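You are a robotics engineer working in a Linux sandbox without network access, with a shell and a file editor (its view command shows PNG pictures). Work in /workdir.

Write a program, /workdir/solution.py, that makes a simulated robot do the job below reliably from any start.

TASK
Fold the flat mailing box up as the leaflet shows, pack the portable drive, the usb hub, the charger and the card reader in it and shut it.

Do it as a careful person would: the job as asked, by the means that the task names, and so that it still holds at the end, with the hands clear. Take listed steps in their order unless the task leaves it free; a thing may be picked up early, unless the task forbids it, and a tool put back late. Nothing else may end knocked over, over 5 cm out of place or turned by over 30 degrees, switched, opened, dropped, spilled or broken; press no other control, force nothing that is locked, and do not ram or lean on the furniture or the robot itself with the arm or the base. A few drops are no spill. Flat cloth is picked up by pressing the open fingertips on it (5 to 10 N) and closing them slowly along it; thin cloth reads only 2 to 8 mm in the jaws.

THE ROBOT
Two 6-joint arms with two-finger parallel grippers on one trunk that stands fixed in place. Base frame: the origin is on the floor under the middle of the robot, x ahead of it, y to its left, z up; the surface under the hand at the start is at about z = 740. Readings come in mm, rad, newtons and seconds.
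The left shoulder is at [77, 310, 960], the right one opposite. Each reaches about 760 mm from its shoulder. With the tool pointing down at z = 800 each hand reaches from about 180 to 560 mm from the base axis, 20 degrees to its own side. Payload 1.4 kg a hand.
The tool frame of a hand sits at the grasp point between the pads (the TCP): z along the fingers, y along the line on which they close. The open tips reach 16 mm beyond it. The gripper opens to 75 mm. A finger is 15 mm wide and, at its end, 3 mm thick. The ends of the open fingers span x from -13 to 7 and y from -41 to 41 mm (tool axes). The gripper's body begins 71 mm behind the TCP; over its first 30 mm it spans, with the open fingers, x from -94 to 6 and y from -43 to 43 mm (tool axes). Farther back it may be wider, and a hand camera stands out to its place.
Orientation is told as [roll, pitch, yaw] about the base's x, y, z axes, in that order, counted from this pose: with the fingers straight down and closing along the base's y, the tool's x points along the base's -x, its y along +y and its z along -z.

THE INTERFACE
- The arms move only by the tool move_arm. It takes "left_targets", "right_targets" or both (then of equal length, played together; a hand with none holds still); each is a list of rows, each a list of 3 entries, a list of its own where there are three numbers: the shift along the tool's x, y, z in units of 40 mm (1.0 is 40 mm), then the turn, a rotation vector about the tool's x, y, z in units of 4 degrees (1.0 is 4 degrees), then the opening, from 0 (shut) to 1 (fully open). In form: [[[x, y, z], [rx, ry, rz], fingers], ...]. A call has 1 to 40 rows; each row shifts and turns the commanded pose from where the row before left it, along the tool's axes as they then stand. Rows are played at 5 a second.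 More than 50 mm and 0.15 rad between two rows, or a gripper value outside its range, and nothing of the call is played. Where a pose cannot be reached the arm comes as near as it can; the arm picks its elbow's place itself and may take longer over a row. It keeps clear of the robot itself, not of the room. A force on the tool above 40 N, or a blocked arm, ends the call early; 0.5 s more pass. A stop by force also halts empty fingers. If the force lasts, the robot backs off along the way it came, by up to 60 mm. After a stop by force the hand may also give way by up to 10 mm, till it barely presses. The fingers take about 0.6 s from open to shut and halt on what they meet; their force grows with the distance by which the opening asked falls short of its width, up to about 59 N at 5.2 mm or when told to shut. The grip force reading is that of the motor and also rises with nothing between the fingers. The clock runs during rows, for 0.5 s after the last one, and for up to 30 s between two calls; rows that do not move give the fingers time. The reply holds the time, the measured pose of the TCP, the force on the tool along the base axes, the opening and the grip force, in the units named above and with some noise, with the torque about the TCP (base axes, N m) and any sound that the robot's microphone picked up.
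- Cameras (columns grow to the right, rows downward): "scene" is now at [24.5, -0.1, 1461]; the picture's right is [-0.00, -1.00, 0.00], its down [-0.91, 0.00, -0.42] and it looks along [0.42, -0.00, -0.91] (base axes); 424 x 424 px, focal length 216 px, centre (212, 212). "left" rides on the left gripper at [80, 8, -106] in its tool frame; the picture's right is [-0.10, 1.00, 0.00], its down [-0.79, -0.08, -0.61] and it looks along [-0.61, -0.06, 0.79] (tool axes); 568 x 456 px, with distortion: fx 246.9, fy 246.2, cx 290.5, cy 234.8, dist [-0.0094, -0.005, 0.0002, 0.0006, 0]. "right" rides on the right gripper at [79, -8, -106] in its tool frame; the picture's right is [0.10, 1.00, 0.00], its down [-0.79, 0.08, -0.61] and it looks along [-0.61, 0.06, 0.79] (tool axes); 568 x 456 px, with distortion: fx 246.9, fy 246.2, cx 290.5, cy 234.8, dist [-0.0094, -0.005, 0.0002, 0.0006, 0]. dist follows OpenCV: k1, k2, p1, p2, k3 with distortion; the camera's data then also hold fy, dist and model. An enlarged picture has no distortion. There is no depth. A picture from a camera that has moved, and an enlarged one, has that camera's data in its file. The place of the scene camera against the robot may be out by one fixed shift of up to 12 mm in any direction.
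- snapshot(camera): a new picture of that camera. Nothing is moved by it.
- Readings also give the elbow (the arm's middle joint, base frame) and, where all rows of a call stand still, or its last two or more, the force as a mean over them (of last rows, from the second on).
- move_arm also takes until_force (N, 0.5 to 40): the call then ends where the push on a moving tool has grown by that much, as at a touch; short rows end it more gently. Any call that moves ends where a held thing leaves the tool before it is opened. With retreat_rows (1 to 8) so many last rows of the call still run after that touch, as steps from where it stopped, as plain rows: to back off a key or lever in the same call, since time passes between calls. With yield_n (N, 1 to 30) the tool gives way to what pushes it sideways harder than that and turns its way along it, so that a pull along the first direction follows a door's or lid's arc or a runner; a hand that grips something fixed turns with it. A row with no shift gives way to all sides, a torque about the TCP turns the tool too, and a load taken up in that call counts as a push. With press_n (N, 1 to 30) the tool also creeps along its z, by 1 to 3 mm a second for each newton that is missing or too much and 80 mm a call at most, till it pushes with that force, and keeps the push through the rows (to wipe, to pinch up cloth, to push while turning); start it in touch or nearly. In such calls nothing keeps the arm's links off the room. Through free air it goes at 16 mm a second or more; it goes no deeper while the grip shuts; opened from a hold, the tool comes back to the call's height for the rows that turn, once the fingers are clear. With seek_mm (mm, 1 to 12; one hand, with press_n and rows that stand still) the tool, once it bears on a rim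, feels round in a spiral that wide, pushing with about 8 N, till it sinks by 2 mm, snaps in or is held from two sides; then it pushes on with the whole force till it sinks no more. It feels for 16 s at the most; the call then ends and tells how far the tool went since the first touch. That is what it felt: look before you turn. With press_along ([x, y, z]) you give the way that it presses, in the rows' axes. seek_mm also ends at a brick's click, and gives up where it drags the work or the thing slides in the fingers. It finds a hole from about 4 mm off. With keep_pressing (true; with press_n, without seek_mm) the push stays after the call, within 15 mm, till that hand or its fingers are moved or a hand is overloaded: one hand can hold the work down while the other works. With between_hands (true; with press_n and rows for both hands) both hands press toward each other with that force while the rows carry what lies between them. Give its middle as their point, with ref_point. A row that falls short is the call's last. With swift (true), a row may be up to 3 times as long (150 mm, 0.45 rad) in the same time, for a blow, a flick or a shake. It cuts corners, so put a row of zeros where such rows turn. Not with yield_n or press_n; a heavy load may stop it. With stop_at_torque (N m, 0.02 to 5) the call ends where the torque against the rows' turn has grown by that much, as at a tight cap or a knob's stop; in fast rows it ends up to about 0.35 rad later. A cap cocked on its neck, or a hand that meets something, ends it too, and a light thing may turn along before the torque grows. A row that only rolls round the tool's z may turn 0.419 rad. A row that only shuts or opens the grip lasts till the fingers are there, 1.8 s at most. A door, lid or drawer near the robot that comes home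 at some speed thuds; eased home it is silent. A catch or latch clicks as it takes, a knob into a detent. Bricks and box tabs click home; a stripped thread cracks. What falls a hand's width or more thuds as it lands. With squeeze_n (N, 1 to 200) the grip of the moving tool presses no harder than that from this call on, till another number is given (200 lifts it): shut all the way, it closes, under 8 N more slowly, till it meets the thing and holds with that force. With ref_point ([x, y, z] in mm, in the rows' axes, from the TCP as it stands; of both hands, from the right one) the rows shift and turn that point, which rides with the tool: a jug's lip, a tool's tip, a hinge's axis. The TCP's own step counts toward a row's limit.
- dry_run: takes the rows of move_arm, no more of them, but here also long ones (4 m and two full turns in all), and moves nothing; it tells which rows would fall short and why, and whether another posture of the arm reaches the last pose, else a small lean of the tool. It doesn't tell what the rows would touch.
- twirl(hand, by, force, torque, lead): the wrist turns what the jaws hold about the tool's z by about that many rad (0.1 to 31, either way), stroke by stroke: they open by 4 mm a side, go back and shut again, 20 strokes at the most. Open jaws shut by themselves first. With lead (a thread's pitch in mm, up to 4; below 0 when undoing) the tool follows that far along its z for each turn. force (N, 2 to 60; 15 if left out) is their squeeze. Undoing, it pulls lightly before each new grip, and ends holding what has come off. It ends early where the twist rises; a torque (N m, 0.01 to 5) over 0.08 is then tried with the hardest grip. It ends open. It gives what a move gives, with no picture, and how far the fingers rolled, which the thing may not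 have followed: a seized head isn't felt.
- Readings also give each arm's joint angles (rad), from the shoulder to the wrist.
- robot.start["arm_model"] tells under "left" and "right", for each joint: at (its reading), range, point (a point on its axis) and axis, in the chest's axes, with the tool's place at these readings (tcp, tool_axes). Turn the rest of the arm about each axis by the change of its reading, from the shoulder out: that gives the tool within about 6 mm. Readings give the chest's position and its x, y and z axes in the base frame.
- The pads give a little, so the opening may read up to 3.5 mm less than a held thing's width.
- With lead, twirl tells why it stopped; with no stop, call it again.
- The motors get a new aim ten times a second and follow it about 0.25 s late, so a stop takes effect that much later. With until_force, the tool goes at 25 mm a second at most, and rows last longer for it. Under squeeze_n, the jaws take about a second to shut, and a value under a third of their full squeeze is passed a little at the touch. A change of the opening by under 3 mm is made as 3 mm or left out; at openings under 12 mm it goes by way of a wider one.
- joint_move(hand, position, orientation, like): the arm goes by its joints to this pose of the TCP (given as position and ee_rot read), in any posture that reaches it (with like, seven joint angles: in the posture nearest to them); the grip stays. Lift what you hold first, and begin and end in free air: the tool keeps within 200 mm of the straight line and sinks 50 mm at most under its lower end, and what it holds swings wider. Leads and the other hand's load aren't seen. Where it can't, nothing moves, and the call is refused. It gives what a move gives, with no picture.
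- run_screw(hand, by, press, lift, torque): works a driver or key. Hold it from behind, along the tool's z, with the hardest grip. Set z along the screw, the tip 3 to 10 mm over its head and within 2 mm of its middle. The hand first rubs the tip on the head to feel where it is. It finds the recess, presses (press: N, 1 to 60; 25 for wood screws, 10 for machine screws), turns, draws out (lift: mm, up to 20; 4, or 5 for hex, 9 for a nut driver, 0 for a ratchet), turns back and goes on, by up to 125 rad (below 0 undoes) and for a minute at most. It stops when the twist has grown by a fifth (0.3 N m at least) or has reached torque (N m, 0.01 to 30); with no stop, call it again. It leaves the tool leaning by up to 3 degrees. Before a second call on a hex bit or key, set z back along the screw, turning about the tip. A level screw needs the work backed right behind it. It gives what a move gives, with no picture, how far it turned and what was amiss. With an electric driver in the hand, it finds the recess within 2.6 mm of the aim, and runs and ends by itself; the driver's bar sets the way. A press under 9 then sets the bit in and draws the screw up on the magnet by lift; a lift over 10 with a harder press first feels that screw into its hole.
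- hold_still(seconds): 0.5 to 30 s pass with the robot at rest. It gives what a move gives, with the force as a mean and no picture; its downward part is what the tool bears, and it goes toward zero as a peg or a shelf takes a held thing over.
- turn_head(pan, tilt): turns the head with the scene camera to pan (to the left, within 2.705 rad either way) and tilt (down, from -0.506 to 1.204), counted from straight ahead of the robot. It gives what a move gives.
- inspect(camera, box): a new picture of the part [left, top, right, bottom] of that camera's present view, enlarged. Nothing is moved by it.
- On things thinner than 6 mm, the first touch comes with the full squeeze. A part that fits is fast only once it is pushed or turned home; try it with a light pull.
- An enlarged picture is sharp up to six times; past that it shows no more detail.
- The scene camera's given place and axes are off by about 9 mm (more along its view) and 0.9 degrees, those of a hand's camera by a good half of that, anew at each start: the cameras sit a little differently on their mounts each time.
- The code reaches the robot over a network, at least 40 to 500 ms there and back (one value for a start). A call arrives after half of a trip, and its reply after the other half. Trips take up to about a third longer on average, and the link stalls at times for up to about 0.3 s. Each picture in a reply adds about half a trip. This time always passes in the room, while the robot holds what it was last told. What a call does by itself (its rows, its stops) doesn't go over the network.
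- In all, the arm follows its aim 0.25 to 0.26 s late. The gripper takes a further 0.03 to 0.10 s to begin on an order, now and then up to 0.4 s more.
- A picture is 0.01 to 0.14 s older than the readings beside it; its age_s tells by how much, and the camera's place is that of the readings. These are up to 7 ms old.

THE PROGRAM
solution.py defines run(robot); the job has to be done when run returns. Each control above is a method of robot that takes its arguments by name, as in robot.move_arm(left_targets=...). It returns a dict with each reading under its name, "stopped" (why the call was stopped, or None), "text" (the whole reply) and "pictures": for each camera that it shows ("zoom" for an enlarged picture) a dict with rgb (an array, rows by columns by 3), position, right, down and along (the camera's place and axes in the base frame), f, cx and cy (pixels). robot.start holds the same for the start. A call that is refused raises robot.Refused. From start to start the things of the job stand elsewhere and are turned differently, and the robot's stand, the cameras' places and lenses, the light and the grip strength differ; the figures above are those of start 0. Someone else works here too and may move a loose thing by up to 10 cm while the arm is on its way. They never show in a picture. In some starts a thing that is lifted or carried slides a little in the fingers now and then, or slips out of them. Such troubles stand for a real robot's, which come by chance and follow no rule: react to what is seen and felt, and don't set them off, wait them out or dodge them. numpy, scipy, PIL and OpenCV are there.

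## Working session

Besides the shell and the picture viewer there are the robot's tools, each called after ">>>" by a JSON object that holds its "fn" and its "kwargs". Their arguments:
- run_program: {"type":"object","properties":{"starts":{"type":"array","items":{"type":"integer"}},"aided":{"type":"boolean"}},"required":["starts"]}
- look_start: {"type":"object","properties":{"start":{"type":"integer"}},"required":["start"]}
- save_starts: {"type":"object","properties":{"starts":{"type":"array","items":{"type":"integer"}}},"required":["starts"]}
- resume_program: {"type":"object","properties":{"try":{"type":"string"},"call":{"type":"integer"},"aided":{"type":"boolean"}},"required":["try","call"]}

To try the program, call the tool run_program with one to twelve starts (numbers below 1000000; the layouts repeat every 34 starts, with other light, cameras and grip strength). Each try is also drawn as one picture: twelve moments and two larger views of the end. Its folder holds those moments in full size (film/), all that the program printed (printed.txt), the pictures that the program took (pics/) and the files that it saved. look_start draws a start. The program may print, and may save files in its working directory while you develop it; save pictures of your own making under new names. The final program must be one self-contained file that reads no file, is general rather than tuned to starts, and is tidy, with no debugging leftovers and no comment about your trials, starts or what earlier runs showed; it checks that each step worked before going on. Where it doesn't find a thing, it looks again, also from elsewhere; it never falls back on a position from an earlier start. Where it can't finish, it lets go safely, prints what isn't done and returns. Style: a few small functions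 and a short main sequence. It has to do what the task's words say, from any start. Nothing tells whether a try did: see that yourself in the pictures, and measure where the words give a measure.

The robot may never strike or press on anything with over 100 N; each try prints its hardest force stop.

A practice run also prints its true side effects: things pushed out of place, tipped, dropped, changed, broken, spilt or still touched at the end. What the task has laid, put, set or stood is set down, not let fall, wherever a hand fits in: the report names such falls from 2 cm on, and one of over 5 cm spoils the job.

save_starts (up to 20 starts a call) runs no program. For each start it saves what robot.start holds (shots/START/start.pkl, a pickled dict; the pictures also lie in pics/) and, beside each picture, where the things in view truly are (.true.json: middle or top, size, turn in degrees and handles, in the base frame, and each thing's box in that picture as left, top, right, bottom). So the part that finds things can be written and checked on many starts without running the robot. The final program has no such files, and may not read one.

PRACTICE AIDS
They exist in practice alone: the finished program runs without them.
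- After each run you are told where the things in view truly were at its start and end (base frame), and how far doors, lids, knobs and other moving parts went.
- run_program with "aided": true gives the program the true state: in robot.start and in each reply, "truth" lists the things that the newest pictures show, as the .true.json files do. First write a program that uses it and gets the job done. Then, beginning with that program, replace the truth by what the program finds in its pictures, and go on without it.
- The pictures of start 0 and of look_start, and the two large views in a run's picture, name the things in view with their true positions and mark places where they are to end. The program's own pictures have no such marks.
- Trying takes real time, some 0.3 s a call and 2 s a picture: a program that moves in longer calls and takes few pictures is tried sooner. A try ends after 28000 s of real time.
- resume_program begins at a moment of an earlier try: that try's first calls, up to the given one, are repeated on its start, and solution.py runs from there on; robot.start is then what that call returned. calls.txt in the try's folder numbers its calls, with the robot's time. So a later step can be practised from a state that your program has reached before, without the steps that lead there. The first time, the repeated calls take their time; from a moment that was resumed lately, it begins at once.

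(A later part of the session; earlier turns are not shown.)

```bash
cd /workdir; ls; cat solution.py; tail -3 runs/052_start0/calls.txt; cat lib.py
```

```text
__pycache__
cal.py
cal0.pkl
cal9.pkl
coll.py
dev.py
ex.py
fake.py
last.sh
lib.py
mont.py
pics
pr.sh
runs
shots
solution.py
start0
steps.py
t1.py
t2.py
t3.py
t4.py
t5.py
t6.py
t7.py
t8.py
tmp
vis.py
import sys; sys.path.insert(0,'/workdir')
from steps import *
def run(robot):
    b=Rig(robot,'/workdir/cal0.pkl')
    try: go(b)
    finally: b.save()
def go(b):
    b.t0=A(350,-32,0); b.box0=b.box.copy(); resync(b,'left'); resync(b,'right'); b.top(c=(100,0,20),r=70); sync(b)
    fold_flat(b,'left',(190,97),0,37,(180,-45),Rx(20)@ori(0,-28),-16,t0=45,f=4.5); b.park('left'); sync(b)
    turn_box(b,(400,60,-90)); b.park('right'); b.top(c=(100,0,20),r=75); sync(b); print(b.box)
    fold_flat(b,'right',(251,0),90,38,(183,0),Rx(-35)@ori(0,-5),-5,wait=8,f=7.5,hF=21)
    b.park('left','right'); b.top(c=(100,0,20),r=75); b.say('right')
320 622.2 s move_arm
321 626.1 s move_arm
322 626.3 s inspect
import numpy as np, cv2, pickle
from scipy.spatial.transform import Rotation as Rot
R0=np.diag([-1.,1,-1])
np.set_printoptions(precision=1,suppress=True,linewidth=160)
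def rotv(v): return Rot.from_rotvec(v).as_matrix()
def logr(R): return Rot.from_matrix(R).as_rotvec()
def Rx(d): return rotv([np.radians(d),0,0])
def Ry(d): return rotv([0,np.radians(d),0])
def Rz(d): return rotv([0,0,np.radians(d)])
def A(*x): return np.array(x,float)
def readpose(r,h):
    return np.array(r[h+'_position'],float), Rot.from_euler('xyz',r[h+'_ee_rot']).as_matrix()@R0
class Bot:
    def __init__(s,robot):
        s.robot=robot; s.r=robot.start; s.log=[]
        s.cmd={h:list(readpose(s.r,h))+[min(1,s.r[h+'_opening']/75)] for h in ('left','right')}
    def pose(s,h): return readpose(s.r,h)
    def rows(s,h,way):
        p,R,_=s.cmd[h]; out=[]
        for q,Q,g in way:
            out.append([(R.T@(q-p)/40).tolist(),(np.degrees(logr(R.T@Q))/4).tolist(),float(g)]); p,R=q,Q
        return out
    def play(s,ways,**kw):
        ways={h:[q for a,c in zip([s.cmd[h]]+list(w),w) for q in s.line(h,*c,step=48,turn=8.4,frm=a)] for h,w in ways.items()}
        n=max(len(w) for w in ways.values())
        ways={h:list(w)+[w[-1]]*(n-len(w)) for h,w in ways.items()}
        for i in range(0,n,40):
            s.r=s.robot.move_arm(**{h+'_targets':s.rows(h,w[i:i+40]) for h,w in ways.items()},**kw)
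            extra=[l for l in s.r['text'].split('\n') if not l.startswith(('left_','right_','t:','chest','head','stops so far')) and 'joints allow' not in l]
            if extra: print('TEXT',extra)
            if 'out of reach' in s.r['text']: raise RuntimeError('short')
            for h,w in ways.items():
                s.cmd[h]=list(w[i:i+40][-1])
                if s.r['stopped']: s.cmd[h][:2]=s.pose(h)
            if s.r['stopped']: raise RuntimeError(s.r['stopped'])
        return s.r
    def line(s,h,p=None,R=None,g=None,step=35,turn=7.5,frm=None):
        p0,Q0,g0=frm or s.cmd[h]
        p=p0 if p is None else np.asarray(p,float); R=Q0 if R is None else R; g=g0 if g is None else g
        w=logr(Q0.T@R)
        n=max(1,int(np.ceil(max(np.linalg.norm(p-p0)/step,np.degrees(np.linalg.norm(w))/turn))))
        return [(p0+(p-p0)*k/n,Q0@rotv(w*k/n),g) for k in range(1,n+1)]
    def go(s,h,p=None,R=None,g=None,step=35,turn=7.5,**kw):
        return s.play({h:s.line(h,p,R,g,step,turn)},**kw)
    def snap(s,cam,tag=None,box=None):
        r=s.robot.inspect(camera=cam,box=box) if box else s.robot.snapshot(camera=cam)
        pic=r['pictures']['zoom' if box else cam]
        s.truth={t['name'].replace('flat mailing box ',''):t for t in r.get('truth',[])}
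        s.log.append(dict(tag=tag,cam=cam,pic=pic,read={k:v for k,v in s.r.items() if k not in('pictures','text','truth')},truth=s.truth,cmd={h:list(v) for h,v in s.cmd.items()}))
        return pic
    def save(s): pickle.dump(s.log,open('log.pkl','wb'))
    def show(s,h,tag=''):
        p,R=s.pose(h); print(tag,h[0],p,'cmd-p',s.cmd[h][0]-p,'dR',np.degrees(logr(s.cmd[h][1]@R.T)),'F',np.array(s.r[h+'_wrist_force']),'o',s.r[h+'_opening'])

# ---------------- kinematics
BASE={'left':A(60,300,960),'right':A(60,-300,960)}
LO=A(-2.5,-1.536,0.035,-1.536,-1.536,-2.059); HI=A(2.5,2.059,3.054,1.536,1.536,2.059)
def joints(r,h):
    q=r[h+'_joint angles']; s=1 if h=='left' else -1
    return A(-s*q[0],q[1],q[3],q[4],s*(q[5]-np.pi/2),s*q[6])
def fk(h,a,full=False):
    ex,ey,ez=np.eye(3); p=BASE[h].copy(); pts=[p]; axes=[ez]
    R=rotv(ez*a[0])
    for off,ax,ang in (((20,0,0),ey,a[1]),((0,0,264),ey,a[2]-np.pi/2),((245,0,60),ey,a[3]-np.pi/2),((0,0,-74),ex,a[4]),((0,0,0),ez,a[5])):
        p=p+R@off; pts.append(p); axes.append(R@ax); R=R@rotv(ax*ang)
    p=p+R@A(-44,0,-166.3)
    return (p,R@R0,np.array(pts),np.array(axes)) if full else (p,R@R0)
def ik(h,p,R):
    W=p-R@A(44,0,166.3)-BASE[h]
    a1=np.arctan2(W[1],W[0]); M=rotv([0,0,-a1])@R@R0
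    a5=np.arcsin(np.clip(-M[1,2],-1,1)); th=np.arctan2(M[0,2],M[2,2]); a6=np.arctan2(M[1,0],M[1,1])
    x=np.hypot(W[0],W[1])-20+74*np.sin(th); z=W[2]+74*np.cos(th)
    d=np.hypot(x,z); L1,L2=264,np.hypot(245,60)
    c=(d*d-L1*L1-L2*L2)/(2*L1*L2); bend=np.arccos(np.clip(c,-1,1))
    a2=np.arctan2(x,z)-np.arctan2(L2*np.sin(bend),L1+L2*np.cos(bend))
    a3=bend+np.arctan2(60,245)
    a=A(a1,a2,a3,th-a2-a3+np.pi,a5,a6)
    return a,min((a-LO).min(),(HI-a).min(),bend-0.25 if c<1 else -0.25-(c-1))
```

```bash
cd /workdir; cat ex.py; cat steps.py
```

```text
import copy
from cal import *
BAND=np.radians([0.25,0.7,0.5,0.35,0.35,0.3])
TIP=A(0,0,16)
KJ=A(80,80,80,10,10,10)*1000
Z3=np.zeros(3)
class W:
    """aim of a hand: fingertip place p, axes R, opening g, force F on the work, point of the tool that p means"""
    def __init__(s,p,R,g,F=Z3,at=TIP): s.p=A(*p); s.R=R; s.g=g; s.F=A(*F); s.at=A(*at)
    def but(s,**k):
        d=dict(s.__dict__); d.update(k)
        if 'at' in k and 'p' not in k: d['p']=s.p+d['R']@(A(*k['at'])-s.at)
        return W(**d)
def between(a,b,step,turn,dF=2.5):
    a=a.but(at=b.at); w=logr(a.R.T@b.R)
    n=max(1,int(np.ceil(max(np.linalg.norm(b.p-a.p)/step,np.degrees(np.linalg.norm(w))/turn,np.linalg.norm(b.F-a.F)/dF)-1e-6)))
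    return [W(a.p+(b.p-a.p)*k/n,a.R@rotv(w*k/n),b.g,a.F+(b.F-a.F)*k/n,b.at) for k in range(1,n+1)]
class Rig(Bot):
    def __init__(s,robot,cal):
        super().__init__(robot); D=pickle.load(open(cal,'rb'))
        s.box=D['box'].copy(); s.M={h:D[h] for h in SIGN}; s.fric={h:np.zeros(6) for h in SIGN}
        s.aim={h:W(*s.tip(h,TIP),s.cmd[h][2]) for h in SIGN}; s.last={h:ik(h,*s.pose(h))[0] for h in SIGN}
        s.T={}; s.mlog=[]; s.states={}
    def frame(s): return A(s.box[0],s.box[1],TABLE),Rz(s.box[2])
    def tip(s,h,at=None):
        at=s.aim[h].at if at is None else at
        p,R=s.M[h].true(ik(h,*s.pose(h))[0]); o,B=s.frame()
        return B.T@(p+R@at-o),B.T@R
    def solve(s,h,w):
        o,B=s.frame(); a,m=s.M[h].command(o+B@(w.p-w.R@w.at),B@w.R)
        p,R,pts,ax=fk(h,a,True); d=np.cross(ax,p+R@w.at-pts)@(B@w.F)/KJ
        if min(m,(a+d-LO).min(),(HI-a-d).min())<0.02: raise RuntimeError(f'{h} cannot reach {w.p} {np.degrees(a)} {np.degrees(d)}')
        return a,d
    def path(s,h,*pts,step=30,turn=6,dF=2.5):
        w=[s.aim[h]]
        for q in pts:
            q=q if isinstance(q,W) else w[-1].but(**q) if isinstance(q,dict) else w[-1].but(p=q)
            w+=between(w[-1],q,step,turn,dF)
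        return w[1:]
    def run(s,ways,comp=1,**kw):
        out={}
        for h,way in ways.items():
            o=[]
            for w in way:
                a,d=s.solve(h,w)
                s.fric[h]=np.clip(s.fric[h]+4*(a-s.last[h]),-BAND,BAND); s.last[h]=a
                o.append((*fk(h,a+d+comp*s.fric[h]),w.g))
            out[h]=o; s.aim[h]=way[-1]
        r=s.play(out,**kw)
        for h in ways: s.mlog.append((h,ik(h,*s.cmd[h][:2])[0],ik(h,*s.pose(h))[0],r[h+'_wrist_force'],r[h+'_wrist_torque']))
        if r['stopped']:
            for h in ways: s.aim[h]=s.aim[h].but(p=s.tip(h)[0],R=s.tip(h)[1],F=Z3); s.last[h]=ik(h,*s.pose(h))[0]; s.fric[h]=np.zeros(6)
        s.keep(); return r
    def move(s,h,*pts,step=30,turn=6,dF=2.5,**kw): return s.run({h:s.path(h,*pts,step=step,turn=turn,dF=dF)},**kw)
    def jmove(s,**tg):
        ways={}
        for h,w in tg.items():
            a,_=s.solve(h,w)
            ways[h]=jway(s,h,a,w.g); s.aim[h]=w; s.last[h]=a; s.fric[h]=np.zeros(6)
        s.play(ways); s.keep()
    def park(s,*hs):
        s.play({h:jway(s,h,park_joints(h)) for h in hs})
        for h in hs: s.aim[h]=W(*s.tip(h,TIP),s.cmd[h][2]); s.last[h]=park_joints(h); s.fric[h]=np.zeros(6)
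        s.keep()
    def ang(s):
        T={t['name'].replace('flat mailing box ',''):t for t in s.r.get('truth',[])}; s.T=T
        sh=lambda n:''.join(w[0] for w in n.split()).upper()
        o=' '.join(f"{sh(n)}={t['now']:.0f}" for n,t in sorted(T.items()) if 'now' in t and abs(t['now'])>0.6)
        t=T.get('flat mailing box')
        return o+(f" | {t['centre'][0]:.0f},{t['centre'][1]:.0f},{t['centre'][2]:.0f} y{t['yaw']+90:.0f} t{t['tilt']}" if t else '')
    def say(s,h,tag=''):
        p,R=s.tip(h); o,B=s.frame(); snd=[f'{k}:{v}' for k,v in s.r.items() if 'sound' in k or 'hear' in k]
        print(tag,h[0],p,'lag',s.aim[h].p-p,'F',(B.T@s.r[h+'_wrist_force']).round().astype(int),s.ang(),*snd)
    def top(s,tag=None,c=(20,0,20),r=62):
        if not hasattr(s,'scam'): s.scam=s.snap('scene')
        o,B=s.frame(); q=proj(s.scam,*campose(s.scam),o+B@A(*c))
        return s.snap('scene',tag,[int(q[0]-r),int(q[1]-r),int(q[0]+r),int(q[1]+r)])
    def save(s): pickle.dump((s.log,s.mlog),open('log.pkl','wb')); pickle.dump(s.states,open('states.pkl','wb'))
    def keep(s): s.states[round(s.r['t'],1)]=copy.deepcopy({k:v for k,v in s.__dict__.items() if k in('box','box0','t0','fric','aim','last','cmd')})
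    def load(s,run):
        S=pickle.load(open(f'/workdir/runs/{run}/states.pkl','rb')); t=max(t for t in S if t<=s.r['t']+0.1); s.__dict__.update(S[t])
def ori(yaw=0,pitch=0,roll=0): return Rz(yaw)@Ry(pitch)@Rx(roll)@R0
def sync(b):
    """practice only: follow the true box"""
    b.ang(); t=b.T.get('flat mailing box')
    if t is None: return
    now=A(t['centre'][0],t['centre'][1],t['yaw']+90)
    if not hasattr(b,'t0'): b.t0=now; b.box0=b.box.copy(); return
    setbox(b,b.box0+now-b.t0)
def resume(b,**aims):
    for h,F in aims.items():
        w=b.aim[h].but(g=0,F=F); b.aim[h]=w
def setbox(b,new):
    o,B=b.frame(); b.box=A(*new); o2,B2=b.frame()
    for h in SIGN:
        w=b.aim[h]; b.aim[h]=w.but(p=B2.T@(o+B@w.p-o2),R=B2.T@B@w.R,F=B2.T@B@w.F)
def cs(t): return np.cos(np.radians(t)),np.sin(np.radians(t))
def resync(b,h,up=0):
    """make the commanded pose known again"""
    if up:
        p,R,g=b.cmd[h]; b.go(h,p+A(0,0,up))
    p,R=b.pose(h)
    b.r=b.robot.joint_move(hand=h,position=p.tolist(),orientation=Rot.from_matrix(R@R0).as_euler('xyz').tolist(),like=b.r[h+'_joint angles'])
    g=b.cmd[h][2]; g=0 if g<0.02 else g
    b.cmd[h]=[p,R,g]; b.aim[h]=W(*b.tip(h,TIP),g); b.last[h]=ik(h,p,R)[0]; b.fric[h]=np.zeros(6)
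    print('resync',h,b.pose(h)[0]-p,np.degrees(logr(b.pose(h)[1]@R.T)))
def stiffness(b,h,w):
    a,_=b.solve(h,w.but(F=Z3)); p,R,pts,ax=fk(h,a,True); J=np.cross(ax,p+R@w.at-pts)@b.frame()[1]
    return np.linalg.inv(J.T@(J/KJ[:,None]))
def track(b,h,legs,step=6,gain=0.7,limit=5,bias=Z3,**kw):
    """follow legs of aims, learning from each leg's lag how much more force the work needs"""
    for leg in legs:
        b.move(h,*[w.but(F=w.F+bias) for w in leg],step=step,**kw); b.say(h,f'track {bias}')
        bias=np.clip(bias+gain*stiffness(b,h,leg[-1])@(leg[-1].p-b.tip(h)[0]),-limit,limit)
    return bias
from ex import *
UP=A(0,0,1)
def hold(b,h,u=0,v=55,F=22,pitch=-10,yaw=0,lean=15):
    sg=SIGN[h]; w=W((u,sg*v,70),Rx(-lean*sg)@ori(-yaw*sg,pitch),0)
    b.move(h,b.aim[h].but(F=Z3)); p=b.aim[h].p
    b.move(h,A(p[0],p[1],max(p[2],70)),w,A(u,sg*v,12)); b.move(h,A(u,sg*v,3),dict(F=(0,0,-F)),step=10,dF=4)
def unhold(b,h,to=None):
    p=b.aim[h].p
    b.move(h,dict(F=Z3),A(p[0],p[1],70),*([to] if to is not None else []),dF=5)
def both(b,h,pts,opts,**kw):
    o=OTHER[h]; w=b.path(h,*pts,**kw); a0=b.aim[o]; a1=a0.but(**opts); n=len(w)
    return b.run({h:w,o:[a1.but(p=a0.p+(a1.p-a0.p)*(k+1)/n,F=a0.F+(a1.F-a0.F)*(k+1)/n) for k in range(n)]})
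def lift_side(b,h,u=0,F=13,lean=-2):
    sg=SIGN[h]; d=A(0,-sg,0); e=A(u,146.7*sg,0); R=ori(0,0,-lean*sg); at=(0,-2*sg,16); F0=b.aim[OTHER[h]].F
    b.move(h,W(e-8*d+70*UP,R,0,at=at),e-8*d+10*UP); b.move(h,dict(p=e-7*d,F=-4*UP),e,step=8); z=b.tip(h)[0][2]
    both(b,h,[dict(p=e+z*UP,F=F*d-3*UP)],dict(F=F0-0.5*F*d),dF=2); b.say(h,f'edge z{z:.1f}')
    def arc(t,f,ft=0):
        c,s=cs(t); return dict(p=A(u,sg*(101.6+45*c),z+45*s),F=f*(c*d-s*UP)+ft*(s*d+c*UP))
    b.move(h,arc(0,F),arc(10,F,3),arc(20,F,5),arc(30,F,5),arc(40,F,5),arc(52,F-1,5),step=1.5,dF=1); b.say(h,'52')
    both(b,h,[arc(35,3,1),dict(p=e-8*d+20*UP,F=Z3)],dict(F=F0),step=8,dF=3); b.say(h,'rel')
    return z
def set_side(b,h,z,u=0,F=22,top=164):
    sg=SIGN[h]; d=A(0,-sg,0); e=A(u,146.7*sg,0)
    def st(t,f,r=36,fr=0):
        c,s=cs(t); return dict(p=A(u,sg*(101.6+r*c+2*s),1.3+r*s-3*c),F=f*A(0,-sg*s,c)+fr*(c*d-s*UP))
    b.move(h,dict(p=e-6*d+(z+2)*UP,R=ori(0,0,-30*sg)),dict(p=e+2*d+(z+2)*UP,F=3*d),step=6); b.say(h,'under')
    b.move(h,st(20,4,41,4),st(30,4,40,4),st(45,5,38,2),st(60,5),dict(st(70,4),R=ori(0,0,-20*sg)),step=5); b.say(h,'70')
    b.move(h,*[st(t,4) for t in range(80,131,10)],st(140,8),st(150,F*0.7),st(top,F),step=8); b.say(h,'over')
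    b.move(h,st(130,2),st(110,0),A(u,sg*110,60),step=12,dF=4); b.say(h,'rel')
def can(b,h,w,m=0.06):
    try: a,d=b.solve(h,w)
    except RuntimeError: return False
    p,R=fk(h,a); c=p+R@A(80,0,-106)
    return min((a-LO).min(),(HI-a).min())>m and (c[0]>200 or c[2]>868)
def wall_frame(h,side):
    sg=SIGN[h]; c,s=cs(side); return A(0,sg*c,s),A(0,-sg*s,c),Rx(-sg*(90-side))
def fold_ear(b,h,end,start=-22,top=160,flip=False,side=82,hgt=26):
    sg=SIGN[h]; a,n,L=wall_frame(h,side); d=A(end,0,0); ax=np.cross(d,n); P=A(end*68.2,sg*101.6,1.3)
    r=47 if end<0 and not flip else 35
    def st(t,g,f=0,ahead=0):
        Q=rotv(ax*np.radians(t)); lean=(18 if flip else -10 if end>0 else 0)*np.clip((110-t)/70,0,1)
        R=L@Ry(lean)@ori(180*flip)
        return W(P+hgt*a+Q@d*r+n*np.clip((t-100)/10,0,5),rotv(ax*np.radians(t+ahead))@R,g/75,f*Q@np.cross(ax,d),at=(3,0,16))
    def ok(t,g,f=0):
        return next(w for k in range(0,33,3) for w in [st(t,g,f,k)] if can(b,h,w) and can(b,h,w.but(p=w.p+45*UP)))
    w=ok(start,36 if flip else 48); b.jmove(**{h:w.but(p=w.p+45*UP)}); b.move(h,w); b.say(h,'down')
    b.move(h,ok(start+5,24),ok(start+12,12),ok(start+20,6),turn=7); b.say(h,'fork')
    ts=[t for t in range(start+25,top+1,5) if can(b,h,st(t,6,1.5))]
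    b.move(h,*[st(t,6,1.5) for t in ts],turn=7); b.say(h,f'ear{ts[-1]}')
    e=0.57*(ts[-1]-10); w=ok(e,6); b.move(h,*[ok(t,6) for t in np.linspace(ts[-1],e,6)],w.but(g=0.4),w.but(g=0.4,p=w.p+45*UP),turn=8); b.say(h,'rel')
    return int(e)
def ears(b,h):
    fold_ear(b,h,1); pinch_ear(b,h); fold_ear(b,h,-1,fold_ear(b,h,-1),flip=True)
def pinch_ear(b,h,side=85,r=34,hgt=24):
    sg=SIGN[h]; a,n,L=wall_frame(h,side); d=A(1,0,0); P=A(68.2,sg*101.6,1.3); R=L@ori(0,-8)
    def st(t,out,g=None):
        c,s=cs(t); gap=r*s+out+2.6
        return W(P+hgt*a+d*r*c+n*(gap/2-out-1.3),R,(gap if g is None else g)/75,at=(6.5,0,16))
    w=st(55,12); b.jmove(**{h:w.but(p=w.p+40*UP)}); b.move(h,w); b.say(h,'down')
    b.move(h,st(70,10),st(90,8),st(110,5),st(130,2),step=8); b.say(h,'130')
    b.move(h,st(145,0),st(160,0),st(175,0,0),st(175,0,0),st(175,0,0),step=8); b.say(h,f"flat {b.r[h+'_opening']}")
    w=st(130,4); b.move(h,st(160,2),st(145,3),w,st(110,4),st(90,4),st(75,4),step=10); b.move(h,b.aim[h].p+40*UP); b.say(h,'rel')
def grip_side(b,h,u=0,side=84,F=3):
    sg=SIGN[h]; a,n,L=wall_frame(h,side); w=W(A(u,sg*101.6,1.3)+22*a,L@ori(0,-8),0.5)
    b.move(h,w.but(p=w.p+50*UP),w); b.move(h,dict(g=0)); b.move(h,dict(F=-F*UP)); b.say(h,f"grip {b.r[h+'_opening']}")
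def ungrip(b,h):
    b.move(h,dict(F=Z3),dict(g=0.4),dict(g=0.4),dict(g=0.4),b.aim[h].p+50*UP)
def flap(end,t,psi,r,hinge=48):
    c,s=cs(t); c2,s2=cs(t+psi)
    return A(end*(71.6+hinge*c+(r-hinge)*c2),0,1.3+hinge*s+(r-hinge)*s2),A(-end*s2,0,c2)
def lift_end(b,h,end,r,v,F,steps,pitch=0,lean=8,up=1,ft=3.5):
    sg=SIGN[h]; d=A(0,-sg,0); F0=b.aim[OTHER[h]].F
    def arc(t,psi,f,ft=0,out=0):
        p,T=flap(end,t,psi,r); return dict(p=p+A(0,sg*(v+out),z),F=f*d+ft*T)
    z=0; e=arc(0,0,0)['p']*[1,1,0]
    b.move(h,W(e-9*d+70*UP,ori(0,pitch,-lean*sg),0,at=(0,-2*sg,16)),e-9*d+10*UP); b.move(h,dict(p=e-8*d,F=-4*UP),e-4*d,step=8); z=b.tip(h)[0][2]-1.3
    t,psi=steps[0]; b.aim[h]=b.aim[h].but(at=(0,-2*sg,17-up))
    both(b,h,[dict(p=A(*(arc(t,psi,0)['p'][:2]),z+up+0.3),F=F*d-3*UP)],dict(F=F0-0.5*F*d),dF=2); b.say(h,f'edge z{z:.1f}')
    for t,psi in steps[1:]:
        b.move(h,arc(t,psi,F+psi/20,ft+psi/18),step=2.5 if t<=10 else 5,dF=0.7); b.say(h,(t,psi))
        if b.aim[h].p[1]*sg-b.tip(h)[0][1]*sg>20: break
    both(b,h,[arc(t*0.8,psi*0.5,F*0.5,1),arc(t*0.6,psi*0.4,0,0,3),arc(t*0.6,psi*0.4,0,0,18)],dict(F=F0),step=10,dF=3); b.say(h,'rel')
def roll_over(b,h,v=-70):
    sg=SIGN[h]; R=ori(-90*sg)
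    def st(u,z,g=0,F=Z3): return W((u-g/2,v,z),R,g/75,F)
    def arc(psi,g,f,rho=34):
        c,s=cs(psi); return st(-70+rho*s-(1.3+3*(g==0))*c,46.3+rho*c+1.3*s,g,f*A(c,0,-s))
    b.move(h,A(*b.aim[h].p[:2],115)); b.jmove(**{h:st(-135,115)}); b.move(h,st(-151,95),st(-151,58)); b.say(h,'behind')
    b.move(h,st(-140,60,0,(1,0,1)),st(-120,71,0,(2,0,1)),st(-100,77,0,(3,0,0)),step=8)
    bias=track(b,h,[[arc(0,0,3.5),arc(15,0,4.5)],[arc(35,0,5)],[arc(55,0,6)],[arc(70,0,6.5),arc(80,0,7)],[arc(81+k,8+8*k,7) for k in range(7)]])
    b.move(h,st(-36,38,56,(0,0,-9)),st(-36,33,48,(0,0,-9)),st(-36,28,40,(0,0,-9)),step=4); b.say(h,'down')
    b.move(h,st(-37,22,36,(0,0,-8)),st(-40,18,33,(0,0,-6)),step=4); b.say(h,'down')
    for g in (24,16,12,8,4):
        b.move(h,st(-73+max(g,9.4)/2+g/2,20,g),step=3); b.say(h,f"{g} o{b.r[h+'_opening']} f{b.r[h+'_finger_force']}")
    b.move(h,dict(g=0.3),dict(g=0.3),dict(g=0.3)); b.say(h,'open'); b.move(h,b.aim[h].p+70*UP); b.say(h,'rel')
def curl(b,h,v=-55,d=14):
    sg=SIGN[h]; C=A(-7.5,0,16); S=C+d*A(-.707,0,-.707)
    def edge(t,psi,pitch,F,at=S,r=95):
        p,T=flap(-1,t,psi,r); return W(p-1.3*T+A(0,v,0),Rx(-12*sg)@ori(0,pitch),0,F,at)
    w=edge(46,0,3,Z3); b.move(h,A(*b.aim[h].p[:2],115)); b.move(h,w.but(p=w.p+A(-12,0,30)),w.but(p=w.p+A(-10,0,0))); b.say(h,'behind')
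    b.move(h,edge(55,0,3,(1.5,0,-0.5)),edge(70,2,5,(2.5,0,-1)),edge(85,8,12,(3,0,-2)),edge(90,26,20,(2.5,0,-7)),edge(90,42,20,(2,0,-6)),edge(90,60,20,(2,0,-5)),step=6); b.say(h,'edge')
    b.move(h,edge(90,75,20,(2,0,-7.5),C,81),edge(90,90,18,(1.5,0,-9),C,81),edge(90,100,18,(1,0,-13),C,81),step=5); b.say(h,'press')
    b.move(h,edge(80,80,20,(0,0,-3),C,81),edge(60,60,20,Z3,C,95),A(-110,v,105),step=10); b.say(h,'rel')
def tuck_in(b,h,v=-70,g=50):
    sg=SIGN[h]; R=ori(-90*sg); c=A(-69,v,46.3); at=A(0,-g/2-1.5,16)
    def face(t,psi,F,rho=41):
        p,T=flap(-1,t,psi,48+rho); return W(p-2.8*T+A(0,v,0),R,g/75,F,at)
    w=face(52,40,Z3); b.jmove(**{h:w.but(p=w.p+A(-16,0,25))}); b.move(h,w.but(p=w.p+A(-14,0,0))); b.say(h,'behind')
    b.move(h,face(64,42,(1,0,-0.3)),face(78,46,(2,0,-1.3)),face(87,52,(2.5,0,-3)),step=6); f=4; goal=0
    for k in range(16):
        d=b.tip(h)[0]-c; th=np.degrees(np.arctan2(d[0],d[2]))%360; b.say(h,f'th{th:.0f} r{np.hypot(d[0],d[2]):.0f} f{f:.1f}')
        if th>142: break
        if k: f=np.clip(f+(goal-th-3)*0.2,5,12)
        goal=th+12; co,si=cs(goal); c2,s2=cs(th+6+np.interp(th,[60,110,140],[8,0,0])); rho=np.interp(goal,[90,130,175],[39,36,34])
        b.move(h,W(c+rho*A(si,0,co),R,g/75,f*A(c2,0,-s2),at),step=4)
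def squeeze(b,h):
    p=b.tip(h)[0]; v=b.aim[h].p[1]
    b.move(h,dict(p=A(-46,v,7),F=(-2.5,0,-5)),step=3); b.say(h,'low')
    b.move(h,dict(p=A(-46,v,6),F=(-5,0,0)),step=3); b.say(h,'level')
    for g in (40,32):
        b.move(h,dict(g=g/75,at=(0,-g/2-1.5,16),p=b.aim[h].p,F=(-np.clip((g-20)*0.5,0,5),0,0)),step=3); b.say(h,f"{g} o{b.r[h+'_opening']} f{b.r[h+'_finger_force']}")
    for k in range(8):
        o=b.r[h+'_opening']; b.move(h,dict(g=0,at=(0,0,16),p=A(-73+min(o,24)/2,v,7),F=Z3),step=3); b.say(h,f"o{b.r[h+'_opening']} f{b.r[h+'_finger_force']}")
    b.move(h,dict(g=0.4),dict(g=0.4),dict(g=0.4)); b.say(h,'open'); b.move(h,b.aim[h].p+70*UP); b.say(h,'rel')
def lift_back(b,h,r=130,F=9):
    sg=SIGN[h]; d=A(0,-sg,0); F0=b.aim[OTHER[h]].F; at=(0,-2*sg,16)
    def arc(t,f,ft=0,out=0,z=0):
        p,T=flap(1,t,min(t,8),r,45); return W(p+A(0,sg*(134.5+out),z),Rx(-min(2+t/3,12)*sg)@ori(0,-9+t/10),0,f*d+ft*T,at)
    w=arc(0,0,0,9,-1.3); b.jmove(**{h:w.but(p=w.p+70*UP)}); b.move(h,w.but(p=w.p+10*UP)); b.move(h,w.but(F=-4*UP),w.p+5*d,step=8); z=b.tip(h)[0][2]
    both(b,h,[arc(0,F,-3,0,z-1)],dict(F=F0-0.7*F*d),dF=2); b.say(h,f'edge z{z:.1f}')
    for t in (5,15,30,50,70,86):
        b.move(h,*[arc(k,F,2.2,0,z-1) for k in np.arange(t-5 if t<=5 else t-10,t+1,5)[1:]],step=4 if t<=5 else 10,dF=1); b.say(h,t)
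    both(b,h,[arc(75,F,1),arc(60,F*0.7,0.5),arc(48,2),arc(46,0,0,3),arc(46,0,0,20)],dict(F=F0),step=15,dF=3); b.say(h,'rel')
def flatten(b,h,v=20):
    sg=SIGN[h]
    def st(t,f,up=0):
        p,T=flap(1,t,0,110); return W(p+A(0,sg*v,0)+(1.3+up)*T,Rx(-15*sg)@ori(0,-20),0,-f*T)
    b.jmove(**{h:st(60,0,30)}); b.move(h,st(50,0),st(40,1),st(30,2),st(20,2.5),st(10,2.5),step=10); b.say(h,'10')
    b.move(h,st(0,4),st(0,15),step=10,dF=4); b.say(h,'0')
    b.move(h,st(0,3),st(10,0),st(25,0),st(40,0),step=10,dF=4); b.say(h,'up')
    for k in range(3): b.r=b.robot.hold_still(seconds=2); b.say(h,'wait')
def raise_back(b,h='right',r=105):
    o=OTHER[h]; sg=SIGN[h]; R=Rx(-45*sg)@ori(0,-5)
    grip_side(b,o,-30,90,0); g=b.aim[o]
    def arc(t,f,v=110,back=0):
        p,T=flap(1,t,np.clip(t/3,0,6),r,45); return W(p+A(0,sg*v,0)-back*T,R,0,f*T)
    w=W((71.6+r,sg*150,8),R,0)
    b.move(o,dict(p=g.p+34*UP,F=0.6*UP)); b.jmove(**{h:w.but(p=w.p+60*UP)}); b.move(h,w); b.say(h,'beside'); b.top(c=(100,0,20),r=70)
    b.move(h,w.p-A(0,sg*38,0),step=10); b.say(h,'under')
    b.run({o:b.path(o,g.but(F=Z3),g.but(F=-8*UP),step=8),h:b.path(h,arc(8,1.5),step=3)}); b.say(h,'down')
    for t in (25,45,65,80,90):
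        b.move(h,*[arc(k,2.4,back=np.interp(k,[0,45,90],[18,16,8])) for k in (t-8,t)],step=10); b.say(h,t)
    b.top(c=(60,0,60),r=70)
    b.move(h,*[arc(k,f,back=16) for k,f in((75,1.5),(60,0.5),(45,0),(30,0))],step=15); b.say(h,'back')
    b.move(h,b.aim[h].p+A(0,sg*45,0)); b.say(h,'rel'); ungrip(b,o); b.say(o,'free')
ITEMS={'portable drive':('left',54,(8,60),0),'usb hub':('left',32,(8,6),0),'charger':('right',40,(38,-52),90),'card reader':('right',40,(-18,-52),90)}
def pack(b,name):
    for k in range(3):
        b.snap('scene'); t=b.truth[name]; x=b.truth['flat mailing box']
        try: return pack1(b,name,Rz(-x['yaw']-90)@(A(*t['centre'])-x['centre'])*[1,1,0],t['yaw']-x['yaw'])
        except RuntimeError as e:
            print(e); h=ITEMS[name][0]; resync(b,h); b.park(h)
def pack1(b,name,p,yaw):
    h,wd,(u,v),ty=ITEMS[name]
    w=next(w for y in sorted([(yaw+k*180) for k in(-2,-1,0,1,2)],key=lambda y:abs(y-ty)) for pitch in (0,) for w in [W(p+4*UP,ori(y,pitch),min(1,(wd+22)/75),at=(-3,0,16))] if can(b,h,w))
    b.jmove(**{h:w.but(p=w.p+70*UP)}); b.move(h,w); b.say(h,'at'); b.move(h,dict(g=0)); b.say(h,f"grip {b.r[h+'_opening']}")
    b.move(h,b.aim[h].p+66*UP,step=15); b.say(h,f"up {b.r[h+'_opening']}")
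    b.move(h,dict(p=A(u,v,70),R=ori(ty)),step=40,turn=8); b.move(h,A(u,v,16)); b.move(h,dict(p=A(u,v,6),F=-3*UP),step=5); b.say(h,'set')
    b.move(h,dict(g=(wd+6)/75,F=Z3)); b.move(h,A(u,v,80)); b.say(h,'rel')
def flatten(b,h='right'):
    o=OTHER[h]; sg=SIGN[h]
    w=W((-68,-sg*60,70),Rx(20*sg)@ori(0,3),0); b.jmove(**{o:w}); b.move(o,w.p-18*UP,dict(p=w.p-23*UP,F=-8*UP),step=10,dF=4); b.say(o,'hold')
    def st(t,f,up=0):
        p,T=flap(1,t,0,115); return W(p+A(0,sg*70,0)+(1.3+up)*T,Rx(-15*sg)@ori(0,-25),0,-f*T)
    b.jmove(**{h:st(50,0,20)}); b.move(h,st(40,0),st(30,1),st(20,2.5),st(10,2.5),step=10); b.say(h,'10')
    b.move(h,st(4,3),step=10,dF=4); b.say(h,'0')
    b.move(h,st(10,0),st(25,0),st(40,0),step=15,dF=4); b.say(h,'up')
    unhold(b,o); b.say(o,'free')
def corner(R,d=-UP):
    """the corner of the shut fingertips that leads in direction d"""
    e=R.T@d; return A(6.5 if e[0]>0 else -7.5,np.sign(e[1])*2.5,16)
def sweep(b,h,P,d,r,lean,f,end=140,ahead=18):
    """drive the tip round the hinge through P, from outside (0) over the top toward d"""
    goal=None
    for k in range(18):
        e=b.tip(h)[0]-0.8*b.aim[h].F*[1,1,0]-P; th=np.degrees(np.arctan2(e[2],-e@d)); rho=np.hypot(e[2],e@d); b.say(h,f'th{th:.0f} r{rho:.0f} f{f:.1f}')
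        if th>end: return
        if goal: f=np.clip(f+(goal-th-4)*0.1,3.5,14)
        goal=th+ahead; c,s=cs(goal); c2,s2=cs(max(th+ahead/2,45)); F=f*(s2*d+c2*UP)+np.clip((r-rho)*0.3,-2,2)*(s2*UP-c2*d)
        b.move(h,dict(p=P+r*(s*UP-c*d)+0.8*F*[1,1,0],F=F,R=lean(goal)),step=6,dF=4)
def fold_flat(b,h,P,yaw,wd,hp,hR,pitch,wait=2,f=6,hF=15,t0=0):
    o=OTHER[h]; sg=SIGN[h]; Q=Rz(yaw); d=Q@A(0,-sg,0); P=A(*P,0); r=wd-10
    def R(t): return Q@Rx(-np.interp(t,[40,110],[45,25])*sg)@ori(0,pitch)
    H=W((*hp,70),Q@hR,0,at=corner(Q@hR)); w=W(P-d*(wd+12)+70*UP,R(0),0,at=(3,0,16))
    b.jmove(**{o:H,h:w}); b.move(h,w.p-50*UP); b.move(h,w.p-62*UP,P-d*(wd-7)+8*UP,step=8); b.say(h,'under')
    b.move(o,H.p-40*UP); both(b,o,[dict(p=H.p-68*UP,F=-3*UP)],dict(F=(0.7*d+1.5*UP)*(not t0)),step=5,dF=4); b.say(o,'hold'); both(b,o,[dict(F=-hF*UP)],dict(F=(2*d+3*UP)*(not t0)),dF=4); b.say(o,'hold')
    P=P+d*np.clip((b.tip(o)[0]-H.p)@d*0.7,-5,5)
    if t0: b.move(h,dict(p=P+r*(cs(t0)[1]*UP-cs(t0)[0]*d),F=1.5*d+UP),step=6)
    sweep(b,h,P+1.3*UP,d,r,R,f)
    b.move(h,dict(p=P+r*d+7*UP,F=-22*UP),step=4,dF=3); b.say(h,'over')
    b.r=b.robot.hold_still(seconds=wait); b.say(h,'held')
    b.move(h,dict(p=P+(r-4)*d+18*UP,F=-3*UP),dict(p=P+8*d+32*UP,F=Z3),P-8*d+70*UP,step=12,dF=5); b.say(h,'rel'); unhold(b,o); b.say(o,'free')
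def turn_box(b,to):
    h='right'; w=W((-68,-15,28),Rx(24)@ori(90),0.4); b.jmove(right=w.but(p=w.p+50*UP)); b.move(h,w); b.move(h,dict(g=0)); b.say(h,f"grip {b.r[h+'_opening']}")
    w=b.aim[h]; o,B=b.frame(); way=[]
    for k in np.linspace(0,1,21)[1:]:
        x=b.box+(A(*to)-b.box)*k; Q=B.T@Rz(x[2]); way.append(w.but(p=B.T@(A(x[0],x[1],TABLE)-o)+Q@w.p,R=Q@w.R))
    b.run({h:way}); setbox(b,to); b.say(h,'turned'); ungrip(b,h); b.say(h,'free')
```

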